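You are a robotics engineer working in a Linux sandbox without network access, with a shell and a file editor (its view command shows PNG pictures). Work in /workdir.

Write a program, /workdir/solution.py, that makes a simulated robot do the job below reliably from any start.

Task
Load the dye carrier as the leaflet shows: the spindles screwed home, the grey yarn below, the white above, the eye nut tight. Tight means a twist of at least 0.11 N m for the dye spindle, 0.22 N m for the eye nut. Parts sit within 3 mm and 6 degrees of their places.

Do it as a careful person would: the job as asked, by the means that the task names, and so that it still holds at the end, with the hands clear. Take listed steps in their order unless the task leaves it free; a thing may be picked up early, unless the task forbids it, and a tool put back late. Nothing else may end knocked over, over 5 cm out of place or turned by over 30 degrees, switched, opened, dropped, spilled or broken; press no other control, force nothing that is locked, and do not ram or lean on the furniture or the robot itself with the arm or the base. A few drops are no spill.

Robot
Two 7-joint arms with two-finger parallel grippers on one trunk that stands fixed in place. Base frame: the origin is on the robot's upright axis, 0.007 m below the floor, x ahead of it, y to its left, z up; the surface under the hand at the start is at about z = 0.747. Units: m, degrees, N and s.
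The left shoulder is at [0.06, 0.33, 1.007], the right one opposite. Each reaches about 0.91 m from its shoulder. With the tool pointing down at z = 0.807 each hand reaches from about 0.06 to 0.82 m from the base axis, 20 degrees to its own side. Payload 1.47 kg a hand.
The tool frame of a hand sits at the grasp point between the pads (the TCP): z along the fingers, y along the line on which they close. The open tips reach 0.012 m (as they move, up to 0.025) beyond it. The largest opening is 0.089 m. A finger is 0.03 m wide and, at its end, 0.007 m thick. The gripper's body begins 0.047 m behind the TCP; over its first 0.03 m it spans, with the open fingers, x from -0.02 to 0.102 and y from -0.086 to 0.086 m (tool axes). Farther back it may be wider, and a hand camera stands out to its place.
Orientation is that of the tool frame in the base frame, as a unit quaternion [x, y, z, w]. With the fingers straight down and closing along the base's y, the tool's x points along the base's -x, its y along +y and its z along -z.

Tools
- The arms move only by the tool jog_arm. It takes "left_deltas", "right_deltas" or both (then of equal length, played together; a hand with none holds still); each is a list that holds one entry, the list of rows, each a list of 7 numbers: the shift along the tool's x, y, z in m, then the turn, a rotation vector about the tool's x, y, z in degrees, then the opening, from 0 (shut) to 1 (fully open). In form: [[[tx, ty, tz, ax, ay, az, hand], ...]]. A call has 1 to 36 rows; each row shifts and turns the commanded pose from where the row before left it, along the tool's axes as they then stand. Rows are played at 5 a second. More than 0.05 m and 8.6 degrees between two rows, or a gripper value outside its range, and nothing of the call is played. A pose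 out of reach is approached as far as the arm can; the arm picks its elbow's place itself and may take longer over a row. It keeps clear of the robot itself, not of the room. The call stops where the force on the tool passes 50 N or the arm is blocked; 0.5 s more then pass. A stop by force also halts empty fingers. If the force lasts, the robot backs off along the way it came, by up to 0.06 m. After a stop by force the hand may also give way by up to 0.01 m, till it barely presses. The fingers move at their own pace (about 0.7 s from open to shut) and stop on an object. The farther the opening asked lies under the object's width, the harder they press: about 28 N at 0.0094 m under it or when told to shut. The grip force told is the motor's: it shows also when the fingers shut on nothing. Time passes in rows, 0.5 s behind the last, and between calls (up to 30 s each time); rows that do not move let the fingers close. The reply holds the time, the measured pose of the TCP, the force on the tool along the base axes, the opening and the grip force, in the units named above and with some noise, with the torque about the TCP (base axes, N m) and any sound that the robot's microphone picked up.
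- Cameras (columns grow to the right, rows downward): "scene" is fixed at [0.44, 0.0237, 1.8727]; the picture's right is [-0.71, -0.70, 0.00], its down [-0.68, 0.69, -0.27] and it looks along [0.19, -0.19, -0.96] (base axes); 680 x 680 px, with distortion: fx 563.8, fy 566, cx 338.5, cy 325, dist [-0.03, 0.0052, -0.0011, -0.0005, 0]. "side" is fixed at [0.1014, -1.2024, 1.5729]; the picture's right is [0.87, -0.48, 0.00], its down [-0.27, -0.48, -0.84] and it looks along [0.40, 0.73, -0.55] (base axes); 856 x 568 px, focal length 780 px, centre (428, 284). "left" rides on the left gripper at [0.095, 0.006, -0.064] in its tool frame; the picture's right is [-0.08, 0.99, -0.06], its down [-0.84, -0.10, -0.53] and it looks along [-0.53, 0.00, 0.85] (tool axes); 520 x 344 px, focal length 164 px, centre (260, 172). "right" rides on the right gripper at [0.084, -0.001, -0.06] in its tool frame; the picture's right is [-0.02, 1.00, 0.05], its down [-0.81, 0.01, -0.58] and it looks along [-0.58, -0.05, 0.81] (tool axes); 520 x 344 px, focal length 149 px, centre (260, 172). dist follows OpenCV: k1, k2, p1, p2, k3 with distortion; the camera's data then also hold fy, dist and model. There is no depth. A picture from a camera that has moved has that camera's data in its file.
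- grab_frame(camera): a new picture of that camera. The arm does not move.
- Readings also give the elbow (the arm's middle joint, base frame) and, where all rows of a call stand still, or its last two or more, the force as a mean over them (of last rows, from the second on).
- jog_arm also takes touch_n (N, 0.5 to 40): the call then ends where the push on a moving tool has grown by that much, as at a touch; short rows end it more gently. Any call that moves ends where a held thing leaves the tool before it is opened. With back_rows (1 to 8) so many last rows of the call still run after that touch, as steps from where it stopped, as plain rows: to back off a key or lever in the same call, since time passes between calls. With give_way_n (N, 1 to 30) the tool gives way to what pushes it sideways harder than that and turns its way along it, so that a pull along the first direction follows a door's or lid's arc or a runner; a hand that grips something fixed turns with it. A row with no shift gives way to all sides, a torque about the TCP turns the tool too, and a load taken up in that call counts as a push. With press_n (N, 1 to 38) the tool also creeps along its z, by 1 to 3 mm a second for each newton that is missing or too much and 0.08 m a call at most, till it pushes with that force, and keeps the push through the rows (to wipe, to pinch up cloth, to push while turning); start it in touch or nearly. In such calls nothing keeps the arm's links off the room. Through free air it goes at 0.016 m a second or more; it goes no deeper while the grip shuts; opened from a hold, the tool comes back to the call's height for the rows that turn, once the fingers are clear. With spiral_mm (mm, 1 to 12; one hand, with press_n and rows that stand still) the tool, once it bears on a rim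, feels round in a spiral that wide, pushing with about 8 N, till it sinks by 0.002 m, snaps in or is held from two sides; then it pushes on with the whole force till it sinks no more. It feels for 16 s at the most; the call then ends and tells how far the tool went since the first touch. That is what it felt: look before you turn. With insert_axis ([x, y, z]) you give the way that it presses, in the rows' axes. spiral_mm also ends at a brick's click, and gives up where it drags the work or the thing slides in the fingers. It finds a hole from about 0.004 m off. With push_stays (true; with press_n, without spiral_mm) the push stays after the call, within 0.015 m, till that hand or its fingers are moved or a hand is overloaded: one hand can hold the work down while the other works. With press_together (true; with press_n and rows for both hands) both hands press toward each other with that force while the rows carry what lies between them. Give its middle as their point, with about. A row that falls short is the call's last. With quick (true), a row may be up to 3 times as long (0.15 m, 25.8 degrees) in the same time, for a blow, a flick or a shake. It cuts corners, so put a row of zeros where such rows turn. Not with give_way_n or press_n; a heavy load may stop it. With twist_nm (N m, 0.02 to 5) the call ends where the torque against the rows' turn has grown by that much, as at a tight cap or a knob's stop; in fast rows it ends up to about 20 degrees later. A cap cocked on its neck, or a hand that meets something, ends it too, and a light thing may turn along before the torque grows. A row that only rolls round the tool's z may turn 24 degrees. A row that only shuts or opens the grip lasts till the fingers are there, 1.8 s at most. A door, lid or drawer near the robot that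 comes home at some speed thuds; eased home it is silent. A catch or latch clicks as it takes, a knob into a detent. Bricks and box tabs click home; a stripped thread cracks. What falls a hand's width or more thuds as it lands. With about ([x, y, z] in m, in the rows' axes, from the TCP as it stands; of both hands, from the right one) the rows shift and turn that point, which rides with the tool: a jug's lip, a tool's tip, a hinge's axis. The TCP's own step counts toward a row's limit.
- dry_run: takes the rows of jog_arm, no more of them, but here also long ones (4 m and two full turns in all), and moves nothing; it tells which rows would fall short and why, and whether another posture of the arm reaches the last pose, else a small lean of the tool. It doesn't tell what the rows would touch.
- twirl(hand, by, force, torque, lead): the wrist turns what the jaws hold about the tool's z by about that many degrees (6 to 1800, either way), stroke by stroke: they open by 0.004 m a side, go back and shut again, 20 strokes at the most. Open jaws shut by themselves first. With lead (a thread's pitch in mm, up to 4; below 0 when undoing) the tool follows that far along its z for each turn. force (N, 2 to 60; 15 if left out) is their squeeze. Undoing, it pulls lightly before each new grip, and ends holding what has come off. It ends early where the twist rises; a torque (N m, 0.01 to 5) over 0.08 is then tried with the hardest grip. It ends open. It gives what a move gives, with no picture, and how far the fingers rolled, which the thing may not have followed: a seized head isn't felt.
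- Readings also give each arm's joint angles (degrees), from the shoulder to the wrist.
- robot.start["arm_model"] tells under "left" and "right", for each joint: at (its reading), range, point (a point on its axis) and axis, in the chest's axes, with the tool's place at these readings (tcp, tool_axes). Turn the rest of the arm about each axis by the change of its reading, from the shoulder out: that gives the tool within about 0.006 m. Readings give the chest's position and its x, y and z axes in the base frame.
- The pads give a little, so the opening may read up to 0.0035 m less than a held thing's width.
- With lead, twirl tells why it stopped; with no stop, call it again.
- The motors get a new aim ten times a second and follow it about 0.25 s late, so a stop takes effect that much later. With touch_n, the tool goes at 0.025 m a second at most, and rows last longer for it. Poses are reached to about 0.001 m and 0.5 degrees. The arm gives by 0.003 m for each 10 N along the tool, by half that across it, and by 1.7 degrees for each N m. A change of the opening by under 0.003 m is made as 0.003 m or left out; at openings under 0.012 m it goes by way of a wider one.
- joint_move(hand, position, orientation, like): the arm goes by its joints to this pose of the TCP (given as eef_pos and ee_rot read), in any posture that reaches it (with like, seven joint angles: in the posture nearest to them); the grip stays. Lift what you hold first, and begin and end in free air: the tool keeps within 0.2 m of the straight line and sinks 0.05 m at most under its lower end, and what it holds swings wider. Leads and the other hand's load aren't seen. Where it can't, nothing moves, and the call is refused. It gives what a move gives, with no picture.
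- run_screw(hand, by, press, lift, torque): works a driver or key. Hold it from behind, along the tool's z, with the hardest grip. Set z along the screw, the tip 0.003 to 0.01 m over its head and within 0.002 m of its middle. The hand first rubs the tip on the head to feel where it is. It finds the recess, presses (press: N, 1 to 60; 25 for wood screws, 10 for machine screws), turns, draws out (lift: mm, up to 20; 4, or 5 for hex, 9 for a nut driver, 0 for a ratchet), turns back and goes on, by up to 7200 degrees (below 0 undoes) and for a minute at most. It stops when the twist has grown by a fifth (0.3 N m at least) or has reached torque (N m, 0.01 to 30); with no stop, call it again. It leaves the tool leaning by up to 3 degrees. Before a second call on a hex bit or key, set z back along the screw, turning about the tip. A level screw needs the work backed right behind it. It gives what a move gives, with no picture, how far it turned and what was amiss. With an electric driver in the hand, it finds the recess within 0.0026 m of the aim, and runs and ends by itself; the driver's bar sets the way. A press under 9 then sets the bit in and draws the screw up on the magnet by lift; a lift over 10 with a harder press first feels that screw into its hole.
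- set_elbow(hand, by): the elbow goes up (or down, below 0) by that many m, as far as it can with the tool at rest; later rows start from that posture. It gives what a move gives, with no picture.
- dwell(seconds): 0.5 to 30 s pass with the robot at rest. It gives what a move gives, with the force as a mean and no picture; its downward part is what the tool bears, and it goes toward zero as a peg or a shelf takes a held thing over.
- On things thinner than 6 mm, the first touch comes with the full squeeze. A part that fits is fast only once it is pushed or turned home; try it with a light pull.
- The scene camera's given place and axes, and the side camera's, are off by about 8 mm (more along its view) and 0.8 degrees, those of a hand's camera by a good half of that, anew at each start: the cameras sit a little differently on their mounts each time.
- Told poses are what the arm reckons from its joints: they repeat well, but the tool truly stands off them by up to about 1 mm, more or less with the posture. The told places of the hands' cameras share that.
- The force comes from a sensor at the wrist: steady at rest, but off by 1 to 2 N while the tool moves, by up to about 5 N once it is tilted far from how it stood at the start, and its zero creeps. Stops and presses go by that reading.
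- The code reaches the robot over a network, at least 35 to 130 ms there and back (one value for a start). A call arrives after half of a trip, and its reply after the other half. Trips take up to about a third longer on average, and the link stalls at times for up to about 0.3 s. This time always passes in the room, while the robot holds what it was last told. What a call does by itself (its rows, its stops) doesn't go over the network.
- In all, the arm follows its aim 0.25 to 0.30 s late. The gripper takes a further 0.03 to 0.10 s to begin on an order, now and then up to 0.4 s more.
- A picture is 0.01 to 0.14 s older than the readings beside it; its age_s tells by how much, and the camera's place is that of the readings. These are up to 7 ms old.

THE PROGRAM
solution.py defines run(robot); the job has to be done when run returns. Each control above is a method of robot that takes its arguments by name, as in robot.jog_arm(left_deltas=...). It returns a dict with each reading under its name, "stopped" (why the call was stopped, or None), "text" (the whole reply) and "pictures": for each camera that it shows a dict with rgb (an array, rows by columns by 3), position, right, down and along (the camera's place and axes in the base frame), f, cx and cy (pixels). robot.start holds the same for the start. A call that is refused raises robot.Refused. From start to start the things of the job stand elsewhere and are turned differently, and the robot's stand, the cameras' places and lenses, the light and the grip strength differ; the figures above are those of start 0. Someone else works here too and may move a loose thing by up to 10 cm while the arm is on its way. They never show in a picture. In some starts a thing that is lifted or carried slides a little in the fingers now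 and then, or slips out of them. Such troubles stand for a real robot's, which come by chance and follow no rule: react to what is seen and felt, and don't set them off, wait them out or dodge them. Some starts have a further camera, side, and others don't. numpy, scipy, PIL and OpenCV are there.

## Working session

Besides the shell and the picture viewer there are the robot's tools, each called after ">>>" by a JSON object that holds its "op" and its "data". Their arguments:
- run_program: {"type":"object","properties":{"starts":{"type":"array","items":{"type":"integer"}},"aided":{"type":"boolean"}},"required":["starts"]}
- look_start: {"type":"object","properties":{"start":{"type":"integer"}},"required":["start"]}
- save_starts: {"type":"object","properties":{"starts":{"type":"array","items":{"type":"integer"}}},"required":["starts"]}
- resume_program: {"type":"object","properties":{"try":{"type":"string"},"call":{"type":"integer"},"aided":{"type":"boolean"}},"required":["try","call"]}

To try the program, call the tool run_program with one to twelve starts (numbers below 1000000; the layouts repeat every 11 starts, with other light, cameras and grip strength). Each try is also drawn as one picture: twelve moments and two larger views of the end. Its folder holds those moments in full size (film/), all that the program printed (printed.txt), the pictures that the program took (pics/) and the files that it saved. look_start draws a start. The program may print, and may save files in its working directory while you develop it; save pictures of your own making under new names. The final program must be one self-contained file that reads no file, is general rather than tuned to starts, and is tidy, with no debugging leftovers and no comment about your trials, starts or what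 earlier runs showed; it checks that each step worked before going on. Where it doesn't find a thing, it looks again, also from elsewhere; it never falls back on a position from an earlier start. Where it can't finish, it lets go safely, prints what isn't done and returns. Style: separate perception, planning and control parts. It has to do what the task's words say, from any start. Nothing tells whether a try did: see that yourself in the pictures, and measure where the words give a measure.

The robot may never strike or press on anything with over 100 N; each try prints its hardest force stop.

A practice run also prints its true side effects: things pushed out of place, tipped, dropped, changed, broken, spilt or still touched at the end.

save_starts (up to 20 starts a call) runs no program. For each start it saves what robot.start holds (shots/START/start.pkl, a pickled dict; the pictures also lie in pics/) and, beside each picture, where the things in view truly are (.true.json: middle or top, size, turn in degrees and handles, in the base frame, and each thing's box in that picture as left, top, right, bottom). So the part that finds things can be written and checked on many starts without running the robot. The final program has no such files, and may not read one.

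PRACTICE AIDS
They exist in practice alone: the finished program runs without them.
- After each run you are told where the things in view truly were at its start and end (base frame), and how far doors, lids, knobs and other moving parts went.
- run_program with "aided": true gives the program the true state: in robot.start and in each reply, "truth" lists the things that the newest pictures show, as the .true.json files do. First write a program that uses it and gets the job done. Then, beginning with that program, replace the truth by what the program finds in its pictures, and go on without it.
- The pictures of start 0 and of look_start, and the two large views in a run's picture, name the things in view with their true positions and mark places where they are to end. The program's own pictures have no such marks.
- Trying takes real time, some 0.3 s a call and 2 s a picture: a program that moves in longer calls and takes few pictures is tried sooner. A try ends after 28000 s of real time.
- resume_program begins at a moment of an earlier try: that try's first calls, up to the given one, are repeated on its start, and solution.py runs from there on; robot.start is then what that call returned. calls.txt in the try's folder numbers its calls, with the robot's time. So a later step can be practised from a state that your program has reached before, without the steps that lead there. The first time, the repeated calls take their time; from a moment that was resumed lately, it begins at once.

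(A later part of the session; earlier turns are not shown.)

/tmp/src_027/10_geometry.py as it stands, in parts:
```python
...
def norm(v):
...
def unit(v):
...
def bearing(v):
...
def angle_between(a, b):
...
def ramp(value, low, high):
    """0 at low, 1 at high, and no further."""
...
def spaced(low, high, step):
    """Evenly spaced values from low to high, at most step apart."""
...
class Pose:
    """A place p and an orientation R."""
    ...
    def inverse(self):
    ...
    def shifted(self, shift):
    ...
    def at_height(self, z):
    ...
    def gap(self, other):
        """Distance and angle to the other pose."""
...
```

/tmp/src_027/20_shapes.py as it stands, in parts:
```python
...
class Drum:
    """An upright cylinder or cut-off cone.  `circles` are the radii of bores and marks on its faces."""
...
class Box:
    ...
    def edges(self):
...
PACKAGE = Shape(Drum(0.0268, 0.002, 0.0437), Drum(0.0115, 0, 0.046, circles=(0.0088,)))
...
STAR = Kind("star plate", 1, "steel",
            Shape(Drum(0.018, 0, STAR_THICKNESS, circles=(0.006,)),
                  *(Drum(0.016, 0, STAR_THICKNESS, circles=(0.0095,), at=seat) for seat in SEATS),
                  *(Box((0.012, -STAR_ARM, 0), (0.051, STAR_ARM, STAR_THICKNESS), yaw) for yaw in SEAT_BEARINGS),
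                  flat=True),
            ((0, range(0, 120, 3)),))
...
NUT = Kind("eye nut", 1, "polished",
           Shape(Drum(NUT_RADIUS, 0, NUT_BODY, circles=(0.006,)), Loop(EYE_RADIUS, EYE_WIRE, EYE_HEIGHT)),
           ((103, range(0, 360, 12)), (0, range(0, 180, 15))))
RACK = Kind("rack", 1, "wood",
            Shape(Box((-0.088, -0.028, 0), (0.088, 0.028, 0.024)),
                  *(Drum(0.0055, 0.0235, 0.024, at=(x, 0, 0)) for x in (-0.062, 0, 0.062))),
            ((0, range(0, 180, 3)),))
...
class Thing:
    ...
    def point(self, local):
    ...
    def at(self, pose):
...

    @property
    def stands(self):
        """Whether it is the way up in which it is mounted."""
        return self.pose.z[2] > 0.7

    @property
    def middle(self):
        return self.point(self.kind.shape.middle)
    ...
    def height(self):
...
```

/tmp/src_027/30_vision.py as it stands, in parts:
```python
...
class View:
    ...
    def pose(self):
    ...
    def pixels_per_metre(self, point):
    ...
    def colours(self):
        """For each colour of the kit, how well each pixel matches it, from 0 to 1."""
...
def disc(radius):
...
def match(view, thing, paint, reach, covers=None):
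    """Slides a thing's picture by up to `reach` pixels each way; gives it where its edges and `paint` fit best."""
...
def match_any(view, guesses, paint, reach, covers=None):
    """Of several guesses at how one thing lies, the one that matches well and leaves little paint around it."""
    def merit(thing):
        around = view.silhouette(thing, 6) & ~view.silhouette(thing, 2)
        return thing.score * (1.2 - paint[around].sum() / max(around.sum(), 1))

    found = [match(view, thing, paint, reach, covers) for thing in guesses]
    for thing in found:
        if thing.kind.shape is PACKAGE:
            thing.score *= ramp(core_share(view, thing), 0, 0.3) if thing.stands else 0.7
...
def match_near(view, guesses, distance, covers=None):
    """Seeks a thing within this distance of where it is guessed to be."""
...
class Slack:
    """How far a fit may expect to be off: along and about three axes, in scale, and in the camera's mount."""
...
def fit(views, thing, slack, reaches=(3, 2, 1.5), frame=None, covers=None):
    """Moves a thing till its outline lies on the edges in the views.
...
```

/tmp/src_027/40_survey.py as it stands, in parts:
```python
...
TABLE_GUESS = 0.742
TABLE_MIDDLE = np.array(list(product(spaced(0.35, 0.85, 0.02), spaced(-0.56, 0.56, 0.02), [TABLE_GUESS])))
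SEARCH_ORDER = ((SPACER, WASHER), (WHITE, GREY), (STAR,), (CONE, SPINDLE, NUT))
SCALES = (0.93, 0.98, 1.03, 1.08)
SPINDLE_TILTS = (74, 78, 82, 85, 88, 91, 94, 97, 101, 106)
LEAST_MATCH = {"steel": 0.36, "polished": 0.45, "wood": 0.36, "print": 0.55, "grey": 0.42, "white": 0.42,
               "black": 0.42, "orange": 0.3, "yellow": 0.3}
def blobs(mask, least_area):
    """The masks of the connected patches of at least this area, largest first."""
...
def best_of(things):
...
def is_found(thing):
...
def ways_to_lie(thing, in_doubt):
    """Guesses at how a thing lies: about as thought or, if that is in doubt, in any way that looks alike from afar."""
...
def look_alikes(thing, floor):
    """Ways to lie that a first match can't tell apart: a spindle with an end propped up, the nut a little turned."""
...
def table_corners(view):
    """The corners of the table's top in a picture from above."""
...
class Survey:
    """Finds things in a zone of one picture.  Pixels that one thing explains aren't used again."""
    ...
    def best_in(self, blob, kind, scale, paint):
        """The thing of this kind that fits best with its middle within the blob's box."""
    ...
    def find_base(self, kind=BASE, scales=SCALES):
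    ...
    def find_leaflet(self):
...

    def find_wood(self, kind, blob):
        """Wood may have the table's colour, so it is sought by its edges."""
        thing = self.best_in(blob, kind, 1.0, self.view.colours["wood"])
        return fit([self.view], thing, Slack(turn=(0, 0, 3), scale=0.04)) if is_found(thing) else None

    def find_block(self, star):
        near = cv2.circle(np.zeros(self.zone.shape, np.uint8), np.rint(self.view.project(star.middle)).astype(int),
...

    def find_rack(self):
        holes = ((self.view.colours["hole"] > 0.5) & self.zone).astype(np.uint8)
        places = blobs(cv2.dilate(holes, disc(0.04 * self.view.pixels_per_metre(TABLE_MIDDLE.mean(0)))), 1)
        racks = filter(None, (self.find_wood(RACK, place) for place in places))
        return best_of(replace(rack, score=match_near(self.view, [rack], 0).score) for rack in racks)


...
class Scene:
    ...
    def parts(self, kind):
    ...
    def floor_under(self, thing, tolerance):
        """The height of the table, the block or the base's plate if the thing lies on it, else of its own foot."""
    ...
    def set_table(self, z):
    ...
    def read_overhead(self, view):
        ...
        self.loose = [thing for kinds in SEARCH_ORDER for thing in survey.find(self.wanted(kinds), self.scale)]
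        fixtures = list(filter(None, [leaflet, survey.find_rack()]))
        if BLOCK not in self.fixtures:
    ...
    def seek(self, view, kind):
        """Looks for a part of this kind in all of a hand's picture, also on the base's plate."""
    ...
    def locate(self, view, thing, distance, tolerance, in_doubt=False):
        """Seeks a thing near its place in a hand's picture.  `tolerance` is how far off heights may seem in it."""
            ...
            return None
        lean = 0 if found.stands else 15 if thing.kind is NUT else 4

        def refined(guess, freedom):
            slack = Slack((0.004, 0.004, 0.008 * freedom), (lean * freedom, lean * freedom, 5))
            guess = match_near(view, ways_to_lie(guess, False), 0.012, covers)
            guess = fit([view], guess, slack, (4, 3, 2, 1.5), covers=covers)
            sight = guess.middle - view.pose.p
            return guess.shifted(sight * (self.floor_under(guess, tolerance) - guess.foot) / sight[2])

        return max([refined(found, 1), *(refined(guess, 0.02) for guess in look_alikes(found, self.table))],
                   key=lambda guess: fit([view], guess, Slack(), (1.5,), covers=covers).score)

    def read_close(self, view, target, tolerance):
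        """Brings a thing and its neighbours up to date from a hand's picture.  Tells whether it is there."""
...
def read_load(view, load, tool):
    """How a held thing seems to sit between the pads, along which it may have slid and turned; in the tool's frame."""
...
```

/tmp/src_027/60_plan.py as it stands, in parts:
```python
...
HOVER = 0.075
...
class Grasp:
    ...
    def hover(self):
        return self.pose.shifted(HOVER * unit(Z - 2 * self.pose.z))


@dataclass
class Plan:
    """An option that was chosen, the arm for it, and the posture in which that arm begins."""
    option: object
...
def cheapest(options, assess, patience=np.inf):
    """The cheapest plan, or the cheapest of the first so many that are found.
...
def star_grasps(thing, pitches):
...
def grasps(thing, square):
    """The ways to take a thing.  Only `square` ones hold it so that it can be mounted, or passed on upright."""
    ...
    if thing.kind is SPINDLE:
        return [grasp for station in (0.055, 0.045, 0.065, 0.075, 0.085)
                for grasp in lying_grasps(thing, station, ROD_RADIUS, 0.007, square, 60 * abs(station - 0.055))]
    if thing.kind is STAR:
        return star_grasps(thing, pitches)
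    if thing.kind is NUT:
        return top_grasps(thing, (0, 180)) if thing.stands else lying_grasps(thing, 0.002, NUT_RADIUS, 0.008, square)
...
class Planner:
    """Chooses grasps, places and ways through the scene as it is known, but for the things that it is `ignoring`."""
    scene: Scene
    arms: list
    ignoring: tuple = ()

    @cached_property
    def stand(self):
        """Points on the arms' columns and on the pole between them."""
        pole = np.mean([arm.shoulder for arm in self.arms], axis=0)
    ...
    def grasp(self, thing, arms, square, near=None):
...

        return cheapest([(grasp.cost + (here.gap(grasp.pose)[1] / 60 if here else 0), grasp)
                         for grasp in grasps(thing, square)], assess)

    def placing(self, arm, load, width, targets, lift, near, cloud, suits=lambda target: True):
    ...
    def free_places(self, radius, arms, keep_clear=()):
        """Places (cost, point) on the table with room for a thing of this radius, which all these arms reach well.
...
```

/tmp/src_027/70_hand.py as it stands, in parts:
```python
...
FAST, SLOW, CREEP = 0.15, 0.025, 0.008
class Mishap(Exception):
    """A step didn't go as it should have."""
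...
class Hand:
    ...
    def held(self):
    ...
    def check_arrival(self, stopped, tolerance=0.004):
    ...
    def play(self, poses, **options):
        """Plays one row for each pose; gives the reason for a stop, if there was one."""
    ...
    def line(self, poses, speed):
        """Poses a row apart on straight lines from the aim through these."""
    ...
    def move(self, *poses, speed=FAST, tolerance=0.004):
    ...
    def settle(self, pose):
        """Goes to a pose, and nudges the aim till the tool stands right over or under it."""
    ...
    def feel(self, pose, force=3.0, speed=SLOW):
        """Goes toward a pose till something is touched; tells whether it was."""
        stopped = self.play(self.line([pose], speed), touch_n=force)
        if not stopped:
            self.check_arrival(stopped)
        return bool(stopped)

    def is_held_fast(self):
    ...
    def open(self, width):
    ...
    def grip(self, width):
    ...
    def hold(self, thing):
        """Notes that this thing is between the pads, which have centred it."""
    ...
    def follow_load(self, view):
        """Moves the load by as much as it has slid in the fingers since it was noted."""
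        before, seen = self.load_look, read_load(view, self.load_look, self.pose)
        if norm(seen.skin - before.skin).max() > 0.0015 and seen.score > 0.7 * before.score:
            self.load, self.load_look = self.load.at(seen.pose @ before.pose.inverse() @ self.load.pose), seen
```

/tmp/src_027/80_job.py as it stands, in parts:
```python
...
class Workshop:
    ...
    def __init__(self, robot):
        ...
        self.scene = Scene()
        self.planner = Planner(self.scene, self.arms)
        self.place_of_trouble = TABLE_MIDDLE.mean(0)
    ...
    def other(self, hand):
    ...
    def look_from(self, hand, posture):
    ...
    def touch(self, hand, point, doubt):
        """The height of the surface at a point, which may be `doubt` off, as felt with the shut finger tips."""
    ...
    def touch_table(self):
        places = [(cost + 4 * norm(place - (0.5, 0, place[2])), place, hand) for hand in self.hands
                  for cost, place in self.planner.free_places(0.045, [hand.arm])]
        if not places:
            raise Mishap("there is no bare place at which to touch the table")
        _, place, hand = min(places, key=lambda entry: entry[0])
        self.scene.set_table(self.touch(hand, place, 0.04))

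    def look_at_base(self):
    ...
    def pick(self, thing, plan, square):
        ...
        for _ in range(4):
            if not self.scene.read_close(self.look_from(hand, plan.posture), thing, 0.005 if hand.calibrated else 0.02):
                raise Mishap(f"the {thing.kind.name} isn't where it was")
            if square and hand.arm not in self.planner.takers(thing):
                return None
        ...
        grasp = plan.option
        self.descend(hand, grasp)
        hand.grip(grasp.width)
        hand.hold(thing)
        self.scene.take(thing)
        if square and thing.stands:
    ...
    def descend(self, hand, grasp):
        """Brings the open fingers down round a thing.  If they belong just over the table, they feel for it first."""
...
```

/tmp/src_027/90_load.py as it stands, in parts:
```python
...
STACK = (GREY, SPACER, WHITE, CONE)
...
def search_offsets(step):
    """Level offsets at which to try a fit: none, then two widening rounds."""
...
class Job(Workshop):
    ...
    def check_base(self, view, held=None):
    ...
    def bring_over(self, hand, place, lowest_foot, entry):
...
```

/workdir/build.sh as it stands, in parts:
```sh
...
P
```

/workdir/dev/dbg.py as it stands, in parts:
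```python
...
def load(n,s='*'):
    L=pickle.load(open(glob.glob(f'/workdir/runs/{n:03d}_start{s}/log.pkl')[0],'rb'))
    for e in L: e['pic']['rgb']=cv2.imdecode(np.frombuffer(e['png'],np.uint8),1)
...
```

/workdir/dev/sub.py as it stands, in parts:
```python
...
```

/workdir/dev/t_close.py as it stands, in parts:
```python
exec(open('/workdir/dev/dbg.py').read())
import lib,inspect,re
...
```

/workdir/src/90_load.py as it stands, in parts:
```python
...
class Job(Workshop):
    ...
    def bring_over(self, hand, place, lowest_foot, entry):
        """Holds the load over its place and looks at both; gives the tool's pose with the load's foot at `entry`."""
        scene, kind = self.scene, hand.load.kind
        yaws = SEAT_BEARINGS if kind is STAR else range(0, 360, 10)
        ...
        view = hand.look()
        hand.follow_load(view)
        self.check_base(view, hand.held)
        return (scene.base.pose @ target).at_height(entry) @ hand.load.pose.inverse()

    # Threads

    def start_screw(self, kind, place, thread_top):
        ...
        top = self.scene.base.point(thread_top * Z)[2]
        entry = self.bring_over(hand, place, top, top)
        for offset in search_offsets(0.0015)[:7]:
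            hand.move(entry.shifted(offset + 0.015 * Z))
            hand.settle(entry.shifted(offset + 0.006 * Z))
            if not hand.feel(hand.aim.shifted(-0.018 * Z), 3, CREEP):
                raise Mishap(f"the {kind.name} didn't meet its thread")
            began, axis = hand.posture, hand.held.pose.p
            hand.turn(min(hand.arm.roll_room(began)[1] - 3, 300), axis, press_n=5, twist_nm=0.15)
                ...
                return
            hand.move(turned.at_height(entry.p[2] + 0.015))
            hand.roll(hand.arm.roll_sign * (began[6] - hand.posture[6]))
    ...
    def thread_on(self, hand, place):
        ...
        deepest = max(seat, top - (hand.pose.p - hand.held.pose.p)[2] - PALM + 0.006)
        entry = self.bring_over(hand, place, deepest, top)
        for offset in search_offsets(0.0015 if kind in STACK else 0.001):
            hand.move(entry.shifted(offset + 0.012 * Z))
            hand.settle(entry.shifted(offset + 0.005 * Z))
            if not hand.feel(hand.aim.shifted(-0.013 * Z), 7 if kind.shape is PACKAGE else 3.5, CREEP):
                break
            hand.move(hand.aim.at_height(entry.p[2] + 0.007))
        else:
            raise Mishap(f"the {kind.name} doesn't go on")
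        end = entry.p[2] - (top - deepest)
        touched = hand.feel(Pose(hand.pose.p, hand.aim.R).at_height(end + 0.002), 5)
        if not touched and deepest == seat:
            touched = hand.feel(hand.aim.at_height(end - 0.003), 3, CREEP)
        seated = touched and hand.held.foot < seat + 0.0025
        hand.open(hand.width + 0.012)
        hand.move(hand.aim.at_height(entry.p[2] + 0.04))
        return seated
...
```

```bash
cd /workdir && python3 - <<'P'
exec(open('dev/sub.py').read())
sub('src/30_vision.py',
('''    """Of several guesses at how one thing lies, the one that matches well and leaves little paint around it."""
    def merit(thing):
        around''','''    """Of several guesses at how one thing lies, the one that matches well and leaves little paint around it.

    Wood is judged by its match alone, since the table around it may have the same paint.
    """
    def merit(thing):
        if thing.kind.colour == "wood":
            return thing.score
        around'''))
sub('src/20_shapes.py',('(0.088, 0.028, 0.024)','(0.088, 0.028, 0.018)'),('Drum(0.0055, 0.0235, 0.024,','Drum(0.0055, 0.0175, 0.018,'))
P
./build.sh
cat > dev/t_rack.py <<'P'
exec(open('/workdir/dev/dbg.py').read())
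cv2.setNumThreads(1)
import os
for i,d in enumerate(sorted(glob.glob('/workdir/runs/02[4-7]_*'),key=lambda d:int(d.split('start')[1])%11)):
    if i%2!=int(sys.argv[1]) or not os.path.exists(d+'/log.pkl'): continue
    n,s=int(d.split('/')[-1][:3]),int(d.split('start')[1])
    out=[]
    for e in [e for e in load(n,s) if e['cam']=='scene'][:3]:
        v=mkview(e); corners=table_corners(v); zone=cv2.fillConvexPoly(np.zeros(v.size[::-1],np.uint8),corners,1)
        sv=Survey(v,TABLE_GUESS,zone); sv.find_leaflet(); b=sv.find_base(); 
        holes=((v.colours["hole"]>0.5)&sv.zone).astype(np.uint8)
        places=blobs(cv2.dilate(holes,disc(0.04*v.pixels_per_metre(TABLE_MIDDLE.mean(0)))),1)
        R=sorted([replace(r,score=match_near(v,[r],0).score) for r in filter(None,(sv.find_wood(RACK,p) for p in places))],key=lambda r:-r.score)
        out.append(' '.join(f'({r.middle[0]:.2f},{r.middle[1]:.2f},{bearing(r.pose.x)%180:.0f},s{r.scale:.2f}){r.score:.2f}' for r in R[:1])+f' next {R[1].score if len(R)>1 else 0:.2f}')
    print(s%11,n,s,*out,sep=' | ',flush=True)
P
(python3 dev/t_rack.py 0 > /tmp/r0 & python3 dev/t_rack.py 1 > /tmp/r1; wait; cat /tmp/r0 /tmp/r1 | sort -n)
```

```text
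0 | 25 | 0 | (0.72,0.06,175,s1.00)0.81 next 0.25 | (0.72,0.06,175,s1.00)0.90 next 0.42 | (0.72,0.06,175,s1.00)0.90 next 0.00
0 | 27 | 11 | (0.72,0.06,175,s1.01)0.77 next 0.50
1 | 25 | 1 | (0.74,0.27,176,s0.96)0.86 next 0.00 | (0.74,0.27,176,s0.96)0.86 next 0.44 | (0.74,0.27,176,s0.96)0.86 next 0.44
1 | 26 | 12 | (0.73,0.27,176,s0.96)0.91 next 0.44 | (0.73,0.27,176,s0.96)0.91 next 0.00 | (0.73,0.27,176,s0.96)0.91 next 0.00
2 | 25 | 2 | (0.69,0.18,5,s0.98)0.91 next 0.46 | (0.69,0.18,5,s0.98)0.91 next 0.46 | (0.69,0.18,5,s0.98)0.91 next 0.46
2 | 27 | 13 | (0.69,0.17,5,s0.98)0.84 next 0.36 | (0.69,0.17,5,s0.98)0.85 next 0.00
3 | 25 | 3 | (0.67,0.24,178,s0.95)0.87 next 0.40 | (0.67,0.24,178,s0.95)0.87 next 0.00 | (0.67,0.24,178,s0.95)0.88 next 0.00
3 | 26 | 14 | (0.67,0.23,178,s0.95)0.90 next 0.46 | (0.67,0.23,178,s0.95)0.90 next 0.46 | (0.67,0.23,178,s0.95)0.89 next 0.46
4 | 24 | 4
4 | 27 | 15 | (0.66,0.20,177,s0.96)0.90 next 0.44 | (0.66,0.20,177,s0.96)0.90 next 0.44 | (0.66,0.20,177,s0.96)0.90 next 0.45
5 | 25 | 5 | (0.66,0.21,3,s1.01)0.90 next 0.48 | (0.66,0.21,3,s1.01)0.89 next 0.00
5 | 27 | 16 | (0.66,0.23,3,s1.03)0.88 next 0.38
6 | 25 | 6 | (0.66,0.28,0,s1.01)0.86 next 0.40 | (0.66,0.28,0,s1.01)0.86 next 0.00 | (0.66,0.28,0,s1.01)0.86 next 0.00
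6 | 27 | 17 | (0.64,0.30,179,s1.03)0.83 next 0.55 | (0.64,0.30,180,s1.03)0.84 next 0.00 | (0.64,0.30,180,s1.03)0.84 next 0.00
7 | 25 | 7 | (0.65,0.10,2,s0.98)0.87 next 0.38 | (0.65,0.10,2,s0.98)0.88 next 0.40 | (0.65,0.10,2,s0.98)0.88 next 0.42
7 | 27 | 18 | (0.67,0.11,3,s0.97)0.88 next 0.42 | (0.67,0.11,3,s0.97)0.88 next 0.35
8 | 25 | 8 | (0.69,0.00,6,s1.05)0.88 next 0.00
8 | 26 | 19 | (0.69,0.02,6,s1.06)0.81 next 0.46 | (0.69,0.02,6,s1.06)0.81 next 0.46 | (0.69,0.02,5,s1.05)0.80 next 0.46
8 | 27 | 19 | (0.69,0.02,5,s1.05)0.81 next 0.46 | (0.69,0.02,6,s1.06)0.81 next 0.47 | (0.69,0.02,6,s1.06)0.82 next 0.46
9 | 25 | 9 | (0.69,0.08,178,s0.96)0.91 next 0.50 | (0.69,0.08,178,s0.96)0.91 next 0.50 | (0.69,0.08,178,s0.96)0.91 next 0.50
9 | 27 | 20 | (0.71,0.07,178,s0.95)0.89 next 0.50 | (0.71,0.07,178,s0.95)0.90 next 0.50 | (0.71,0.07,178,s0.95)0.89 next 0.50
10 | 25 | 10 | (0.70,0.12,2,s0.95)0.89 next 0.45 | (0.70,0.12,2,s0.95)0.89 next 0.00 | (0.70,0.12,2,s0.95)0.89 next 0.00
10 | 27 | 21 | (0.69,0.11,1,s0.93)0.89 next 0.49 | (0.69,0.11,1,s0.94)0.89 next 0.47
```

```bash
cd /workdir && python3 - <<'P'
exec(open('dev/sub.py').read())
sub('src/40_survey.py',
('''    def find_wood(self, kind, blob):
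        """Wood may have the table's colour, so it is sought by its edges."""
        thing = self.best_in(blob, kind, 1.0, self.view.colours["wood"])
        return fit([self.view], thing, Slack(turn=(0, 0, 3), scale=0.04)) if is_found(thing) else None

''',''),
('''    def find_rack(self):
        holes = ((self.view.colours["hole"] > 0.5) & self.zone).astype(np.uint8)
        places = blobs(cv2.dilate(holes, disc(0.04 * self.view.pixels_per_metre(TABLE_MIDDLE.mean(0)))), 1)
        racks = filter(None, (self.find_wood(RACK, place) for place in places))
        return best_of(replace(rack, score=match_near(self.view, [rack], 0).score) for rack in racks)
''','''    def find_rack(self, scale):
        """Wood may have the table's colour, so the rack is sought by its holes and edges."""
        view = self.view
        holes = ((view.colours["hole"] > 0.5) & self.zone).astype(np.uint8)
        places = blobs(cv2.dilate(holes, disc(0.04 * view.pixels_per_metre(TABLE_MIDDLE.mean(0)))), 1)
        racks = (self.best_in(place, RACK, scale, view.colours["wood"]) for place in places)
        rack = best_of(match_near(view, [fit([view], rack, Slack(turn=(0, 0, 3), scale=0.04))], 0) for rack in racks)
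        return rack if is_found(rack) else None
'''),
('survey.find_rack()','survey.find_rack(self.scale)'),
('"wood": 0.36','"wood": 0.6'))
P
./build.sh; grep -h "LOAD" runs/02[4-7]*/trace.txt | python3 -c "
import sys,re
import numpy as np
for l in sys.stdin:
    m=re.match(r'\s+LOAD (.*) d (\[.*?\]) rot (\S+) sc=(\S+) TRUE (\[.*\])',l)
    d=np.array(eval(m[2])); t=np.array(eval(m[5]))
    if np.linalg.norm(d)>3.0 or abs(float(m[3]))>4 or (3.5<np.linalg.norm(t)<40 and 'star' not in m[1] and 'spindle' not in m[1]): print(l.strip())
" | sort | cut -c1-120; grep -c LOAD runs/02[4-7]*/trace.txt | awk -F: '{s+=$2} END{print s}'; ./tr 27 17 740 800 | grep -v "swing\|joint_move" | cut -c1-170 | head -40
```

```text
460
740 1193.2 l thread_on/settle/move 0.4695 0.0063 0.9399 F 0.1 -0.3 -0.3 w 0.0444 q7 -56.9 
741 1195.6 l _th2/thread_on/feel 0.4697 0.0063 0.9269 F 0.0 -0.5 -0.1 w 0.0444 q7 -56.9 
742 1197.0 l _th2/thread_on/feel 0.4698 0.006 0.9096 F 0.2 -0.5 0.0 w 0.0444 q7 -56.8 
743 1198.3 l _th2/thread_on/feel 0.4697 0.0059 0.9069 F 0.3 -0.7 0.3 w 0.0444 q7 -56.8  ST 4: TOUCH
744 1199.3 l _th2/thread_on/open 0.4697 0.0059 0.9069 F 0.1 -0.6 -0.1 w 0.0564 q7 -56.8 
745 1200.5 l _th2/thread_on/move 0.4693 0.0063 0.9739 F 0.0 -0.5 0.0 w 0.0564 q7 -56.9 
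   SEATED True
746 PIC 85 left stack/look
   PEG sealing cone -0.002 sc 0.79 true [-0.4, -1.9, -0.3]
CHECKPOINT 746 step 23 stack star plate
747 1202.6 r pick/look_from/open 0.0928 -0.705 1.0578 F -0.7 -0.7 0.9 w 0.0888 q7 0.9 
752 PIC 86 right pick/look_from/look
   SEE True star plate m=[0.7227, -0.2986, 0.7583] yaw=14.2  s=1.0216 sc=0.87 moved [-1.1, 0.8, 0.3] err [-15.3, -2.6, 1.3]
753 1214.5 r pick/descend/move 0.7151 -0.3265 0.8366 F -0.8 -0.5 0.7 w 0.0439 q7 -66.7 
754 1218.1 r pick/descend/feel 0.7128 -0.3332 0.7834 F -0.8 -0.5 1.0 w 0.0439 q7 -66.1 
755 1219.3 r pick/grip/shuts_on 0.7128 -0.3332 0.7835 F -1.0 -0.4 1.1 w 0.0184 q7 -66.1 
756 1220.9 r shift/pick/move 0.7142 -0.3241 0.8575 F -1.0 -0.6 -1.0 w 0.0184 q7 -66.8 
MISHAP the star plate slipped out of the right hand
CHECKPOINT 757 mishap
758 1223.6 r withdraw/let_go/open 0.6538 -0.2943 0.8652 F -0.8 -0.3 0.7 w 0.012 q7 -64.8 
759 1227.0 r withdraw/let_go 0.6554 -0.2863 0.9347 F -0.9 -0.5 0.8 w 0.012 q7 -65.8 
762 PIC 87 scene _ps2/survey
   SURVEY base(0.46,0.07,0.84) washer(0.67,-0.23,0.71) plate(0.67,-0.26,0.93) nut(0.57,-0.37,0.77) leaflet(0.93,0.08,0.97) rack(0.65,0.28,0.77) block(0.72,-0.28,0.81)
763 1238.8 r pick/look_from/open 0.0929 -0.7047 1.0576 F -0.8 -0.5 0.8 w 0.0888 q7 0.7 
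766 PIC 88 right pick/look_from/look
   SEE True star plate m=[0.6712, -0.2588, 0.7583] yaw=22.4  s=1.0216 sc=0.65 moved [1.0, 1.6, 0.3] err [-14.8, -4.8, 1.3]
767 1245.4 r pick/descend/move 0.6454 -0.2383 0.8348 F -0.5 -0.2 1.0 w 0.0444 q7 46.6 
768 1248.2 r pick/descend/feel 0.6453 -0.239 0.7812 F -0.9 -0.4 0.7 w 0.0444 q7 46.6 
769 1249.3 r pick/grip/shuts_on 0.6452 -0.239 0.7811 F -0.8 -0.5 0.8 w 0.0 q7 46.6 
MISHAP the right hand shut to 0 mm, not on 18 mm
CHECKPOINT 769 mishap
770 1250.3 r withdraw/let_go/open 0.6452 -0.2391 0.7811 F -0.8 -0.4 0.8 w 0.012 q7 46.6 
771 1253.9 r withdraw/let_go 0.6455 -0.2384 0.8518 F -0.7 -0.4 0.7 w 0.012 q7 46.5 
774 PIC 89 scene _ps2/survey
   SURVEY base(0.46,0.07,0.84) washer(0.67,-0.23,0.70) plate(0.67,-0.26,0.93) nut(0.57,-0.38,0.79) leaflet(0.93,0.08,0.97) rack(0.65,0.29,0.76) block(0.72,-0.28,0.98)
775 1265.9 r pick/look_from/open 0.0934 -0.705 1.0585 F -0.8 -0.1 0.6 w 0.0888 q7 0.8 
778 PIC 90 right pick/look_from/look
   SEE True star plate m=[0.6714, -0.2586, 0.7583] yaw=22.5  s=1.0216 sc=0.63 moved [1.3, 2.2, 0.3] err [-14.6, -4.6, 1.3]
779 1273.0 r pick/descend/move 0.6453 -0.2383 0.8344 F -0.8 -0.3 0.9 w 0.0439 q7 46.7 
780 1275.8 r pick/descend/feel 0.6456 -0.2386 0.7818 F -0.8 -0.3 0.8 w 0.0439 q7 46.6 Traceback (most recent call last):
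  File "<string>", line 6, in <module>
    d=np.array(eval(m[2])); t=np.array(eval(m[5]))
                    ~^^^
TypeError: 'NoneType' object is not subscriptable
```

```bash
cd /workdir && grep "LOAD" runs/02[5-7]*/trace.txt | python3 -c "
import sys,re
import numpy as np
for l in sys.stdin:
    m=re.match(r'runs/(\w+)/trace.txt:\s+LOAD (.*) d (\[.*?\]) rot (\S+) sc=(\S+) TRUE (\[.*\])',l)
    if not m: continue
    d=np.array(eval(m[3])); t=np.array(eval(m[6]))
    if 'spindle' in m[2] or 'nut' in m[2]: t*=0
    if np.linalg.norm(d)>3.5 or abs(float(m[4]))>5 or (3.5<np.linalg.norm(t)<40 and 'star' not in m[2]): print(m[1],m[2],d,m[4],m[5],t)
" | sort -k2 | cut -c1-120
cat > /tmp/a.py <<'P'
exec(open('/workdir/dev/dbg.py').read())
L=load(27,17); W=ck(27,17,'769m'); sc=W.scene; star=sc.parts(STAR)[0]
ims=[]
for i in (86,88,90):
    e=L[i]; v=mkview(e); t=[unpk(t) for t in e['things'] if t[0]=='star plate'][0]
    print([ (x['centre'],x.get('turn'),x['size']) for x in e['truth'] if 'star' in x['name']])
    sc.loose=[t]
    f=sc.locate(v,t,.02,.005); 
    g=fit([v],f,Slack((.004,.004,.008),(6,6,5)),(6,5,4,3,2,1.5))
    print(desc(f),f.foot-sc.table,'\n',desc(g),g.foot-sc.table)
    ims.append(draw(v,[f,g],crop=f.middle,size=170))
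cv2.imwrite('/workdir/v/a.png',np.hstack(ims)[:,:,::-1])
P
python3 /tmp/a.py
```

```text
026_start12 dye spindle [ 4.  -0.  -1.1] 0.4 0.89 [ 0.  0. -0.]
026_start14 dye spindle [ 5.5  0.  -6.9] 2.2 0.56 [-0.  0. -0.]
026_start12 dye spindle [-1.9  0.  -3.2] -1.4 0.85 [-0.  0. -0.]
026_start14 dye spindle [-2.4  0.   3. ] 1.3 0.89 [-0.  0.  0.]
026_start12 dye spindle [-3.6  0.   1.4] -0.2 0.75 [ 0. -0.  0.]
027_start13 grey package [-3.1  0.   2.2] -1.0 0.74 [-0.2  0.3  0.3]
027_start21 grey package [-3.4  0.   1.8] -1.1 0.76 [1.4 1.3 0. ]
027_start18 package spacer [-2.8  0.   2.5] -3.4 0.83 [ 0.6 -0.1 -0.6]
026_start12 package spacer [-3.1  0.   1.7] -2.6 0.83 [-1.1  0.8 -0.6]
026_start14 package spacer [-3.3 -0.   2.4] -2.8 0.81 [ 0.5 -0.6 -0.4]
027_start20 package spacer [-3.5  0.   2. ] 0.3 0.79 [ 0.4 -0.1 -0.3]
026_start14 package spacer [-3.5  0.   2.7] -2.9 0.83 [ 0.8 -0.2 -0.4]
027_start21 package spacer [-3.5 -0.   1.6] -2.2 0.87 [-0.4 -0.6 -0.4]
027_start18 package spacer [-3.5 -0.   2.3] -2.2 0.76 [-0.6  0.6 -0.6]
027_start21 package spacer [-3.5 -0.   2.5] 0.5 0.82 [ 1.7  1.  -0.4]
027_start20 package spacer [-3.5 -0.   2.7] -2.9 0.88 [ 0.1 -0.1 -0.3]
027_start21 package spacer [-3.6  0.   1.5] -3.0 0.86 [-0.3  0.  -0.4]
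026_start12 package spacer [-3.6  0.   2.3] -2.6 0.92 [-0.2  0.6  0.4]
027_start20 package spacer [-3.9 -0.   2.7] -2.8 0.76 [-0.2  0.4 -0.3]
027_start13 package spacer [-4.4  0.   3.6] -3.0 0.85 [-0.9 -0.3  0.1]
027_start13 package spacer [-4.5  0.   3. ] -2.4 0.92 [-0.5  0.3  0.1]
027_start13 package spacer [-4.7 -0.   4. ] -2.8 0.85 [-0.2  0.1  0.1]
027_start21 sealing cone [ 3.6  0.  -2.2] -5.8 0.53 [ 1.9  0.3 -0.5]
027_start21 sealing cone [ 3.6 -0.  -2.2] -5.3 0.54 [ 1.5  0.6 -0.6]
026_start14 sealing cone [ 4.7 -0.  -2.1] -4.2 0.67 [ 0.6 -0.2 -0.2]
026_start12 sealing cone [-1.2  0.  -3.6] -1.1 0.81 [ 0.8  0.4 -4.9]
027_start21 sealing cone [-10.8  -0.    7.1] 1.8 0.59 [ 0.5 -1.2  0.3]
027_start13 thick washer [-3.1 -0.   2.2] -0.1 0.96 [-1.   0.7 -0.4]
027_start16 thick washer [-3.2 -0.   2. ] -0.4 0.88 [ 0.5  0.7 -0.2]
027_start20 thick washer [-3.6 -0.   2.5] -0.6 0.84 [-0.   0.1  0.2]
027_start21 thick washer [-3.8 -0.   2.3] 0.7 0.84 [1.9 1.2 0.1]
[([0.738, -0.296, 0.757], None, [0.143, 0.128, 0.005])]
star plate p=[ 0.7227 -0.2986  0.7557] yaw=14.2 z=[0. 0. 1.] s=1.0216 sc=0.87 0.015119955654101958 
 star plate p=[ 0.7227 -0.2984  0.7561] yaw=14.1 z=[0.004 0.002 1.   ] s=1.0216 sc=0.87 0.015116648730327809
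[([0.686, -0.254, 0.757], None, [0.143, 0.128, 0.005])]
star plate p=[ 0.6712 -0.2588  0.7557] yaw=22.4 z=[0. 0. 1.] s=1.0216 sc=0.65 0.015119955654101958 
 star plate p=[ 0.672  -0.2597  0.7538] yaw=22.0 z=[-0.142  0.052  0.989] s=1.0216 sc=0.81 0.0016103868335639593
[([0.686, -0.254, 0.757], None, [0.143, 0.128, 0.005])]
star plate p=[ 0.6714 -0.2586  0.7557] yaw=22.5 z=[0. 0. 1.] s=1.0216 sc=0.63 0.015119955654101958 
 star plate p=[ 0.672  -0.2595  0.7535] yaw=22.0 z=[-0.14   0.054  0.989] s=1.0216 sc=0.82 0.0014010382528409915
```

View /workdir/v/a.png

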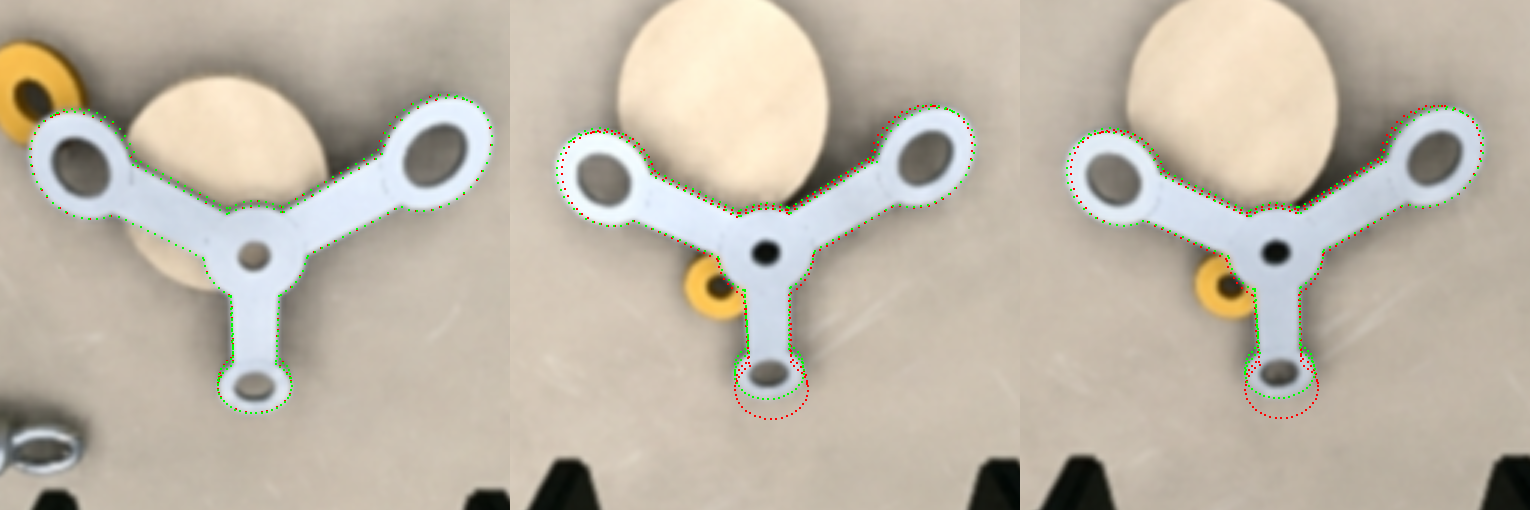

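```bash
cd /workdir && python3 - <<'P'
exec(open('dev/sub.py').read())
sub('src/40_survey.py',
('''        lean = 0 if found.stands else 15 if thing.kind is NUT else 4

        def refined(guess, freedom):
            slack = Slack((0.004, 0.004, 0.008 * freedom), (lean * freedom, lean * freedom, 5))
            guess = match_near(view, ways_to_lie(guess, False), 0.012, covers)
            guess = fit([view], guess, slack, (4, 3, 2, 1.5), covers=covers)
            sight = guess.middle - view.pose.p
            return guess.shifted(sight * (self.floor_under(guess, tolerance) - guess.foot) / sight[2])

        return max([refined(found, 1), *(refined(guess, 0.02) for guess in look_alikes(found, self.table))],
                   key=lambda guess: fit([view], guess, Slack(), (1.5,), covers=covers).score)
''','''
        def refined(guess, rise, lean, reaches=(4, 3, 2, 1.5)):
            guess = match_near(view, ways_to_lie(guess, False), 0.012, covers)
            guess = fit([view], guess, Slack((0.004, 0.004, rise), (lean, lean, 5)), reaches, covers=covers)
            sight = guess.middle - view.pose.p
            return guess.shifted(sight * (self.floor_under(guess, tolerance) - guess.foot) / sight[2])

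        def clarity(guess):
            return fit([view], guess, Slack(), (1.5,), covers=covers).score

        lean = 0 if found.stands else 15 if thing.kind is NUT else 4
        others = [refined(guess, 0.0002, lean / 50) for guess in look_alikes(found, self.table)]
        best = max([refined(found, 0.008, lean), *others], key=clarity)
        if thing.kind is STAR:
            propped = refined(best, 0.008, 6, (8, 6, 5, 4, 3, 2, 1.5))
            if not propped.is_level and clarity(propped) > clarity(best) + 0.05:
                return propped
        return best
'''))
sub('src/20_shapes.py',('''    @property
    def middle(self):
        return self.point(self.kind''','''    @property
    def is_level(self):
        return angle_between(self.pose.z, Z) < 3

    @property
    def middle(self):
        return self.point(self.kind'''))
sub('src/60_plan.py',
('''        return [grasp for station in (0.055, 0.045, 0.065, 0.075, 0.085)
''','''        return [grasp for station in spaced(0.045, 0.085 if square else 0.125, 0.01)
'''),
('''        return star_grasps(thing, pitches)
''','''        return star_grasps(thing, pitches) if thing.is_level or not square else []
'''),
('''    """Chooses grasps, places and ways through the scene as it is known, but for the things that it is `ignoring`."""
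    scene: Scene
    arms: list
''','''    """Chooses grasps, places and ways through the scene as it is known, but for the things that it is `ignoring`.

    It shuns grasps like those that have `failed`.
    """
    scene: Scene
    arms: list
    failed: list
'''),
('''        return cheapest([(grasp.cost + (here.gap(grasp.pose)[1] / 60 if here else 0), grasp)
                         for grasp in grasps(thing, square)], assess)
''','''        def cost(grasp):
            turn = here.gap(grasp.pose)[1] / 60 if here else 0
            return grasp.cost + turn + 3 * sum(grasp.likeness(other) for other in self.failed)

        return cheapest([(cost(grasp), grasp) for grasp in grasps(thing, square)], assess)
'''),
('''        return self.pose.shifted(HOVER * unit(Z - 2 * self.pose.z))
''','''        return self.pose.shifted(HOVER * unit(Z - 2 * self.pose.z))

    def likeness(self, other):
        """From 0 to 1, how nearly the fingers come down in the same places in two grasps."""
        return ramp(norm(self.pose.p - other.pose.p), 0.04, 0.005) * ramp(abs(self.pose.y @ other.pose.y), 0.6, 1)
'''))
sub('src/80_job.py',
('Planner(self.scene, self.arms)','Planner(self.scene, self.arms, failed=[])'),
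('''        places = [(cost + 4 * norm(place - (0.5, 0, place[2])), place, hand) for hand in self.hands
                  for cost, place in self.planner.free_places(0.045, [hand.arm])]
        if not places:
            raise Mishap("there is no bare place at which to touch the table")
        _, place, hand = min(places, key=lambda entry: entry[0])
        self.scene.set_table(self.touch(hand, place, 0.04))
''','''        """Feels the table at bare places, till two of them agree on its height."""
        heights, felt = [], []
        while len(heights) < 2 or heights[1] - heights[0] > 0.003:
            places = [(cost + 4 * norm(place - (0.5, 0, place[2])), place, hand) for hand in self.hands
                      for cost, place in self.planner.free_places(0.045, [hand.arm], felt)]
            if not places:
                raise Mishap("there is no bare place at which to touch the table")
            _, place, hand = min(places, key=lambda entry: entry[0])
            heights = sorted([*heights, self.touch(hand, place, 0.04)])
            felt.append((place, place, 0.03))
        self.scene.set_table(np.mean(heights[:2]))
'''),
('''            if not self.scene.read_close(self.look_from(hand, plan.posture), thing, 0.005 if hand.calibrated else 0.02):
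                raise Mishap(f"the {thing.kind.name} isn't where it was")
''','''            view = self.look_from(hand, plan.posture)
            if not self.scene.read_close(view, thing, 0.005 if hand.calibrated else 0.02):
                raise Mishap(f"the {thing.kind.name} isn't where it was")
            for kind in filter(self.lacks, PARTS):
                self.scene.seek(view, kind)
'''),
('''        self.descend(hand, grasp)
        hand.grip(grasp.width)
        hand.hold(thing)
''','''        self.planner.failed.append(grasp)
        self.descend(hand, grasp)
        hand.grip(grasp.width)
        self.planner.failed.clear()
        hand.hold(thing)
'''))
sub('src/40_survey.py',
('''SCALES = (0.93''','''PARTS = [kind for kinds in SEARCH_ORDER for kind in kinds]
SCALES = (0.93'''))
sub('src/70_hand.py',
('''        """Moves the load by as much as it has slid in the fingers since it was noted."""
        before, seen = self.load_look, read_load(view, self.load_look, self.pose)
        if norm(seen.skin - before.skin).max() > 0.0015 and seen.score > 0.7 * before.score:
            self.load, self.load_look = self.load.at(seen.pose @ before.pose.inverse() @ self.load.pose), seen
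''','''        """The ways in which the load may sit, the likelier first: as it was taken, and as it seems to have slid."""
        before, seen = self.load_look, read_load(view, self.load_look, self.pose)
        if norm(seen.skin - before.skin).max() < 0.0015:
            return [self.load]
        slid = self.load.at(seen.pose @ before.pose.inverse() @ self.load.pose)
        return [slid, self.load] if seen.score > max(0.8 * before.score, 0.6) else [self.load, slid]
'''),
('''        stopped = self.play(self.line([pose], speed), touch_n=force)
        if not stopped:
            self.check_arrival(stopped)
        return bool(stopped)
''','''        idle = self.force
        if self.play(self.line([pose], speed), touch_n=force):
            return True
        if self.pose.gap(self.aim)[0] > 0.002 and norm(self.force - idle) > 2.5:
            self.aim = self.pose
            return True
        self.check_arrival(None)
        return False
'''))
sub('src/90_load.py',
('''        """Holds the load over its place and looks at both; gives the tool's pose with the load's foot at `entry`."""
''','''        """Holds the load over its place and looks at both.

        Gives the pose that the load has to have with its foot at the height `entry`, and the ways in which it may sit.
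        """
'''),
('''        hand.follow_load(view)
        self.check_base(view, hand.held)
        return (scene.base.pose @ target).at_height(entry) @ hand.load.pose.inverse()
''','''        loads = hand.follow_load(view)
        hand.load = loads[0]
        self.check_base(view, hand.held)
        return (scene.base.pose @ target).at_height(entry), loads
'''),
('''        entry = self.bring_over(hand, place, top, top)
        for offset in search_offsets(0.0015)[:7]:
            hand.move(entry.shifted(offset + 0.015 * Z))
            hand.settle(entry.shifted(offset + 0.006 * Z))
            if not hand.feel(hand.aim.shifted(-0.018 * Z), 3, CREEP):
                raise Mishap(f"the {kind.name} didn't meet its thread")
''','''        target, loads = self.bring_over(hand, place, top, top)
        for offset, load in product(search_offsets(0.0015)[:7], loads):
            entry = self.poise(hand, load, target.shifted(offset))
            if not hand.feel(hand.aim.at_height(entry - 0.012), 3, CREEP):
                raise Mishap(f"the {kind.name} didn't meet its thread")
'''),
('turned.at_height(entry.p[2] + 0.015)','turned.at_height(entry + 0.02)'),
('''    # Threads
''','''    @staticmethod
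    def poise(hand, load, target):
        """Holds the load, taken to sit thus, just over a pose; gives the tool's height with the load at that pose."""
        hand.load, pose = load, target @ load.pose.inverse()
        hand.move(pose.shifted(0.018 * Z))
        hand.settle(pose.shifted(0.009 * Z))
        return pose.p[2]

    # Threads
'''),
('''        entry = self.bring_over(hand, place, deepest, top)
        for offset in search_offsets(0.0015 if kind in STACK else 0.001):
            hand.move(entry.shifted(offset + 0.012 * Z))
            hand.settle(entry.shifted(offset + 0.005 * Z))
            if not hand.feel(hand.aim.shifted(-0.013 * Z), 7 if kind.shape is PACKAGE else 3.5, CREEP):
                break
            hand.move(hand.aim.at_height(entry.p[2] + 0.007))
        else:
            raise Mishap(f"the {kind.name} doesn't go on")
        end = entry.p[2] - (top - deepest)
        touched = hand.feel(Pose(hand.pose.p, hand.aim.R).at_height(end + 0.002), 5)
        if not touched and deepest == seat:
''','''        target, loads = self.bring_over(hand, place, deepest, top)
        for offset, load in product(search_offsets(0.0015 if kind in STACK else 0.001), loads):
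            entry = self.poise(hand, load, target.shifted(offset))
            end = entry - (top - deepest)
            touched = (hand.feel(hand.aim.at_height(entry - 0.008), 7 if kind.shape is PACKAGE else 3.5, CREEP)
                       or hand.feel(Pose(hand.pose.p, hand.aim.R).at_height(end + 0.002), 5))
            if not touched or hand.held.foot < max(top - 0.02, seat + 0.008):
                break
            hand.move(hand.aim.at_height(entry + 0.012), speed=SLOW)
        else:
            raise Mishap(f"the {kind.name} doesn't go on")
        if not touched and deepest == seat:
'''),
('hand.aim.at_height(entry.p[2] + 0.04)','hand.aim.at_height(entry + 0.04)'))
P
./build.sh; sed -n 1,108p src/10_geometry.py | grep -A6 "def spaced"; ./tr 27 13 0 2000 | grep -B8 -A3 "fell short" | cut -c1-150; for f in runs/027*/trace.txt; do awk '/thread_on\/feel/{n++; s=s" "$7 (index($0,"TOUCH")?"T":"")} /SEATED/{ if (n>3|| (n==2 && index(s,"T"))) print FILENAME,k,s; n=0; s=""} /CHECKPOINT.*step/{k=$6" "$7}' $f; done | cut -c1-150
```

```text
def spaced(low, high, step):
    """Evenly spaced values from low to high, at most step apart."""
    return np.linspace(low, high, int(np.ceil(abs(high - low) / step)) + 1)


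class Pose:
    """A place p and an orientation R."""
415 765.3 l _th2/thread_on/move 0.506 0.033 0.96 F -0.4 -0.2 -0.9 w 0.0525 q7 138.4 
416 766.1 l _th2/thread_on/move 0.5077 0.0337 0.9648 F -0.3 0.2 -1.1 w 0.0525 q7 138.2 
417 766.9 l thread_on/settle/move 0.508 0.0337 0.9581 F -0.2 -0.2 -0.9 w 0.0525 q7 138.3 
418 769.2 l _th2/thread_on/feel 0.5072 0.0339 0.9511 F -1.0 0.3 -0.5 w 0.0525 q7 138.3  ST 9: TOUCH
419 770.1 l _th2/thread_on/move 0.5077 0.0335 0.9603 F -0.2 -0.1 -1.3 w 0.0525 q7 138.3 
420 770.9 l _th2/thread_on/move 0.5072 0.0349 0.9658 F -0.4 -0.2 -0.9 w 0.0525 q7 138.2 
421 771.7 l thread_on/settle/move 0.5075 0.0348 0.9585 F -0.2 0.2 -0.9 w 0.0525 q7 138.2 
422 774.1 l _th2/thread_on/feel 0.5065 0.0351 0.9495 F -2.9 1.7 4.9 w 0.0525 q7 138.2 
MISHAP the left hand fell short of its aim
CHECKPOINT 422 mishap
423 776.7 l withdraw/let_go 0.5068 0.0352 0.9933 F -0.6 0.0 -0.9 w 0.0525 q7 138.2 
424 779.7 l travel/swing/joint_move 0.5426 0.2878 0.8805 F -0.6 -0.4 -0.8 w 0.0525 q7 137.8 
runs/027_start11/trace.txt grey package  0.9566T 0.9573T 0.9531 0.8722
runs/027_start11/trace.txt package spacer  0.9314T 0.9333T 0.9343T 0.9328T 0.9324T 0.9281 0.8725
runs/027_start11/trace.txt white package  0.9538 0.9358T
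runs/027_start11/trace.txt thick washer  0.9498T 0.9505T 0.9491T 0.9426 0.9309 0.9285T
runs/027_start13/trace.txt grey package  0.9492T 0.9511T 0.9495 0.9438 0.8639
runs/027_start13/trace.txt package spacer  0.9244T 0.9266T 0.9245T 0.9203 0.8646
runs/027_start13/trace.txt sealing cone  0.9233T 0.9252T 0.9248T 0.9237T 0.9215 0.9047 0.9016T
runs/027_start13/trace.txt sealing cone  0.9234T 0.9246T 0.9244T 0.9242T 0.9195 0.9031 0.9015T
runs/027_start13/trace.txt thick washer  0.9417T 0.9424T 0.9428T 0.9414T 0.9354 0.9237 0.9215T
runs/027_start16/trace.txt grey package  0.9556 0.9239T
runs/027_start16/trace.txt white package  0.9504 0.9251T
runs/027_start16/trace.txt sealing cone  0.9288T 0.9304T 0.9252 0.9078 0.9061T
runs/027_start16/trace.txt sealing cone  0.9268T 0.9302T 0.9296T 0.928T 0.9257 0.9084 0.9071T
runs/027_start16/trace.txt star plate  0.9476T 0.9486T 0.9483T 0.9407 0.9225 0.9211T
runs/027_start16/trace.txt thick washer  0.9474T 0.9476T 0.9414 0.928 0.9258T
runs/027_start17/trace.txt package spacer  0.9301T 0.9326T 0.9311T 0.9295T 0.9267 0.8716
runs/027_start17/trace.txt white package  0.9582T 0.9588T 0.9536 0.8894 0.8867T
runs/027_start17/trace.txt sealing cone  0.9315T 0.9329T 0.9332T 0.9316T 0.928 0.9101 0.9075T
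runs/027_start18/trace.txt package spacer  0.9266T 0.9283T 0.9274T 0.921 0.8656
runs/027_start18/trace.txt sealing cone  0.9238T 0.9277T 0.9291T 0.9292T 0.9297T 0.9273T 0.9248 0.909 0.9063T
runs/027_start20/trace.txt package spacer  0.9077T 0.9092T 0.9105T 0.9099T 0.909T 0.903 0.8478
runs/027_start20/trace.txt white package  0.9325T 0.9332T 0.9338T 0.9333T 0.9276 0.8689 0.8671T
runs/027_start20/trace.txt sealing cone  0.9087T 0.9107T 0.9098T 0.9059 0.8903 0.8872T
runs/027_start20/trace.txt sealing cone  0.9086T 0.9095T 0.9097T 0.9044 0.8892 0.8871T
runs/027_start20/trace.txt sealing cone  0.9105T 0.9122T 0.9123T 0.9094T 0.9083T 0.9064 0.8901 0.8875T
runs/027_start20/trace.txt thick washer  0.9267T 0.9267T 0.9264T 0.9267T 0.9265T 0.9207 0.9091 0.906T
runs/027_start21/trace.txt package spacer  0.9207T 0.9218T 0.921T 0.9165 0.8615
runs/027_start21/trace.txt sealing cone  0.9235 0.9235T
```

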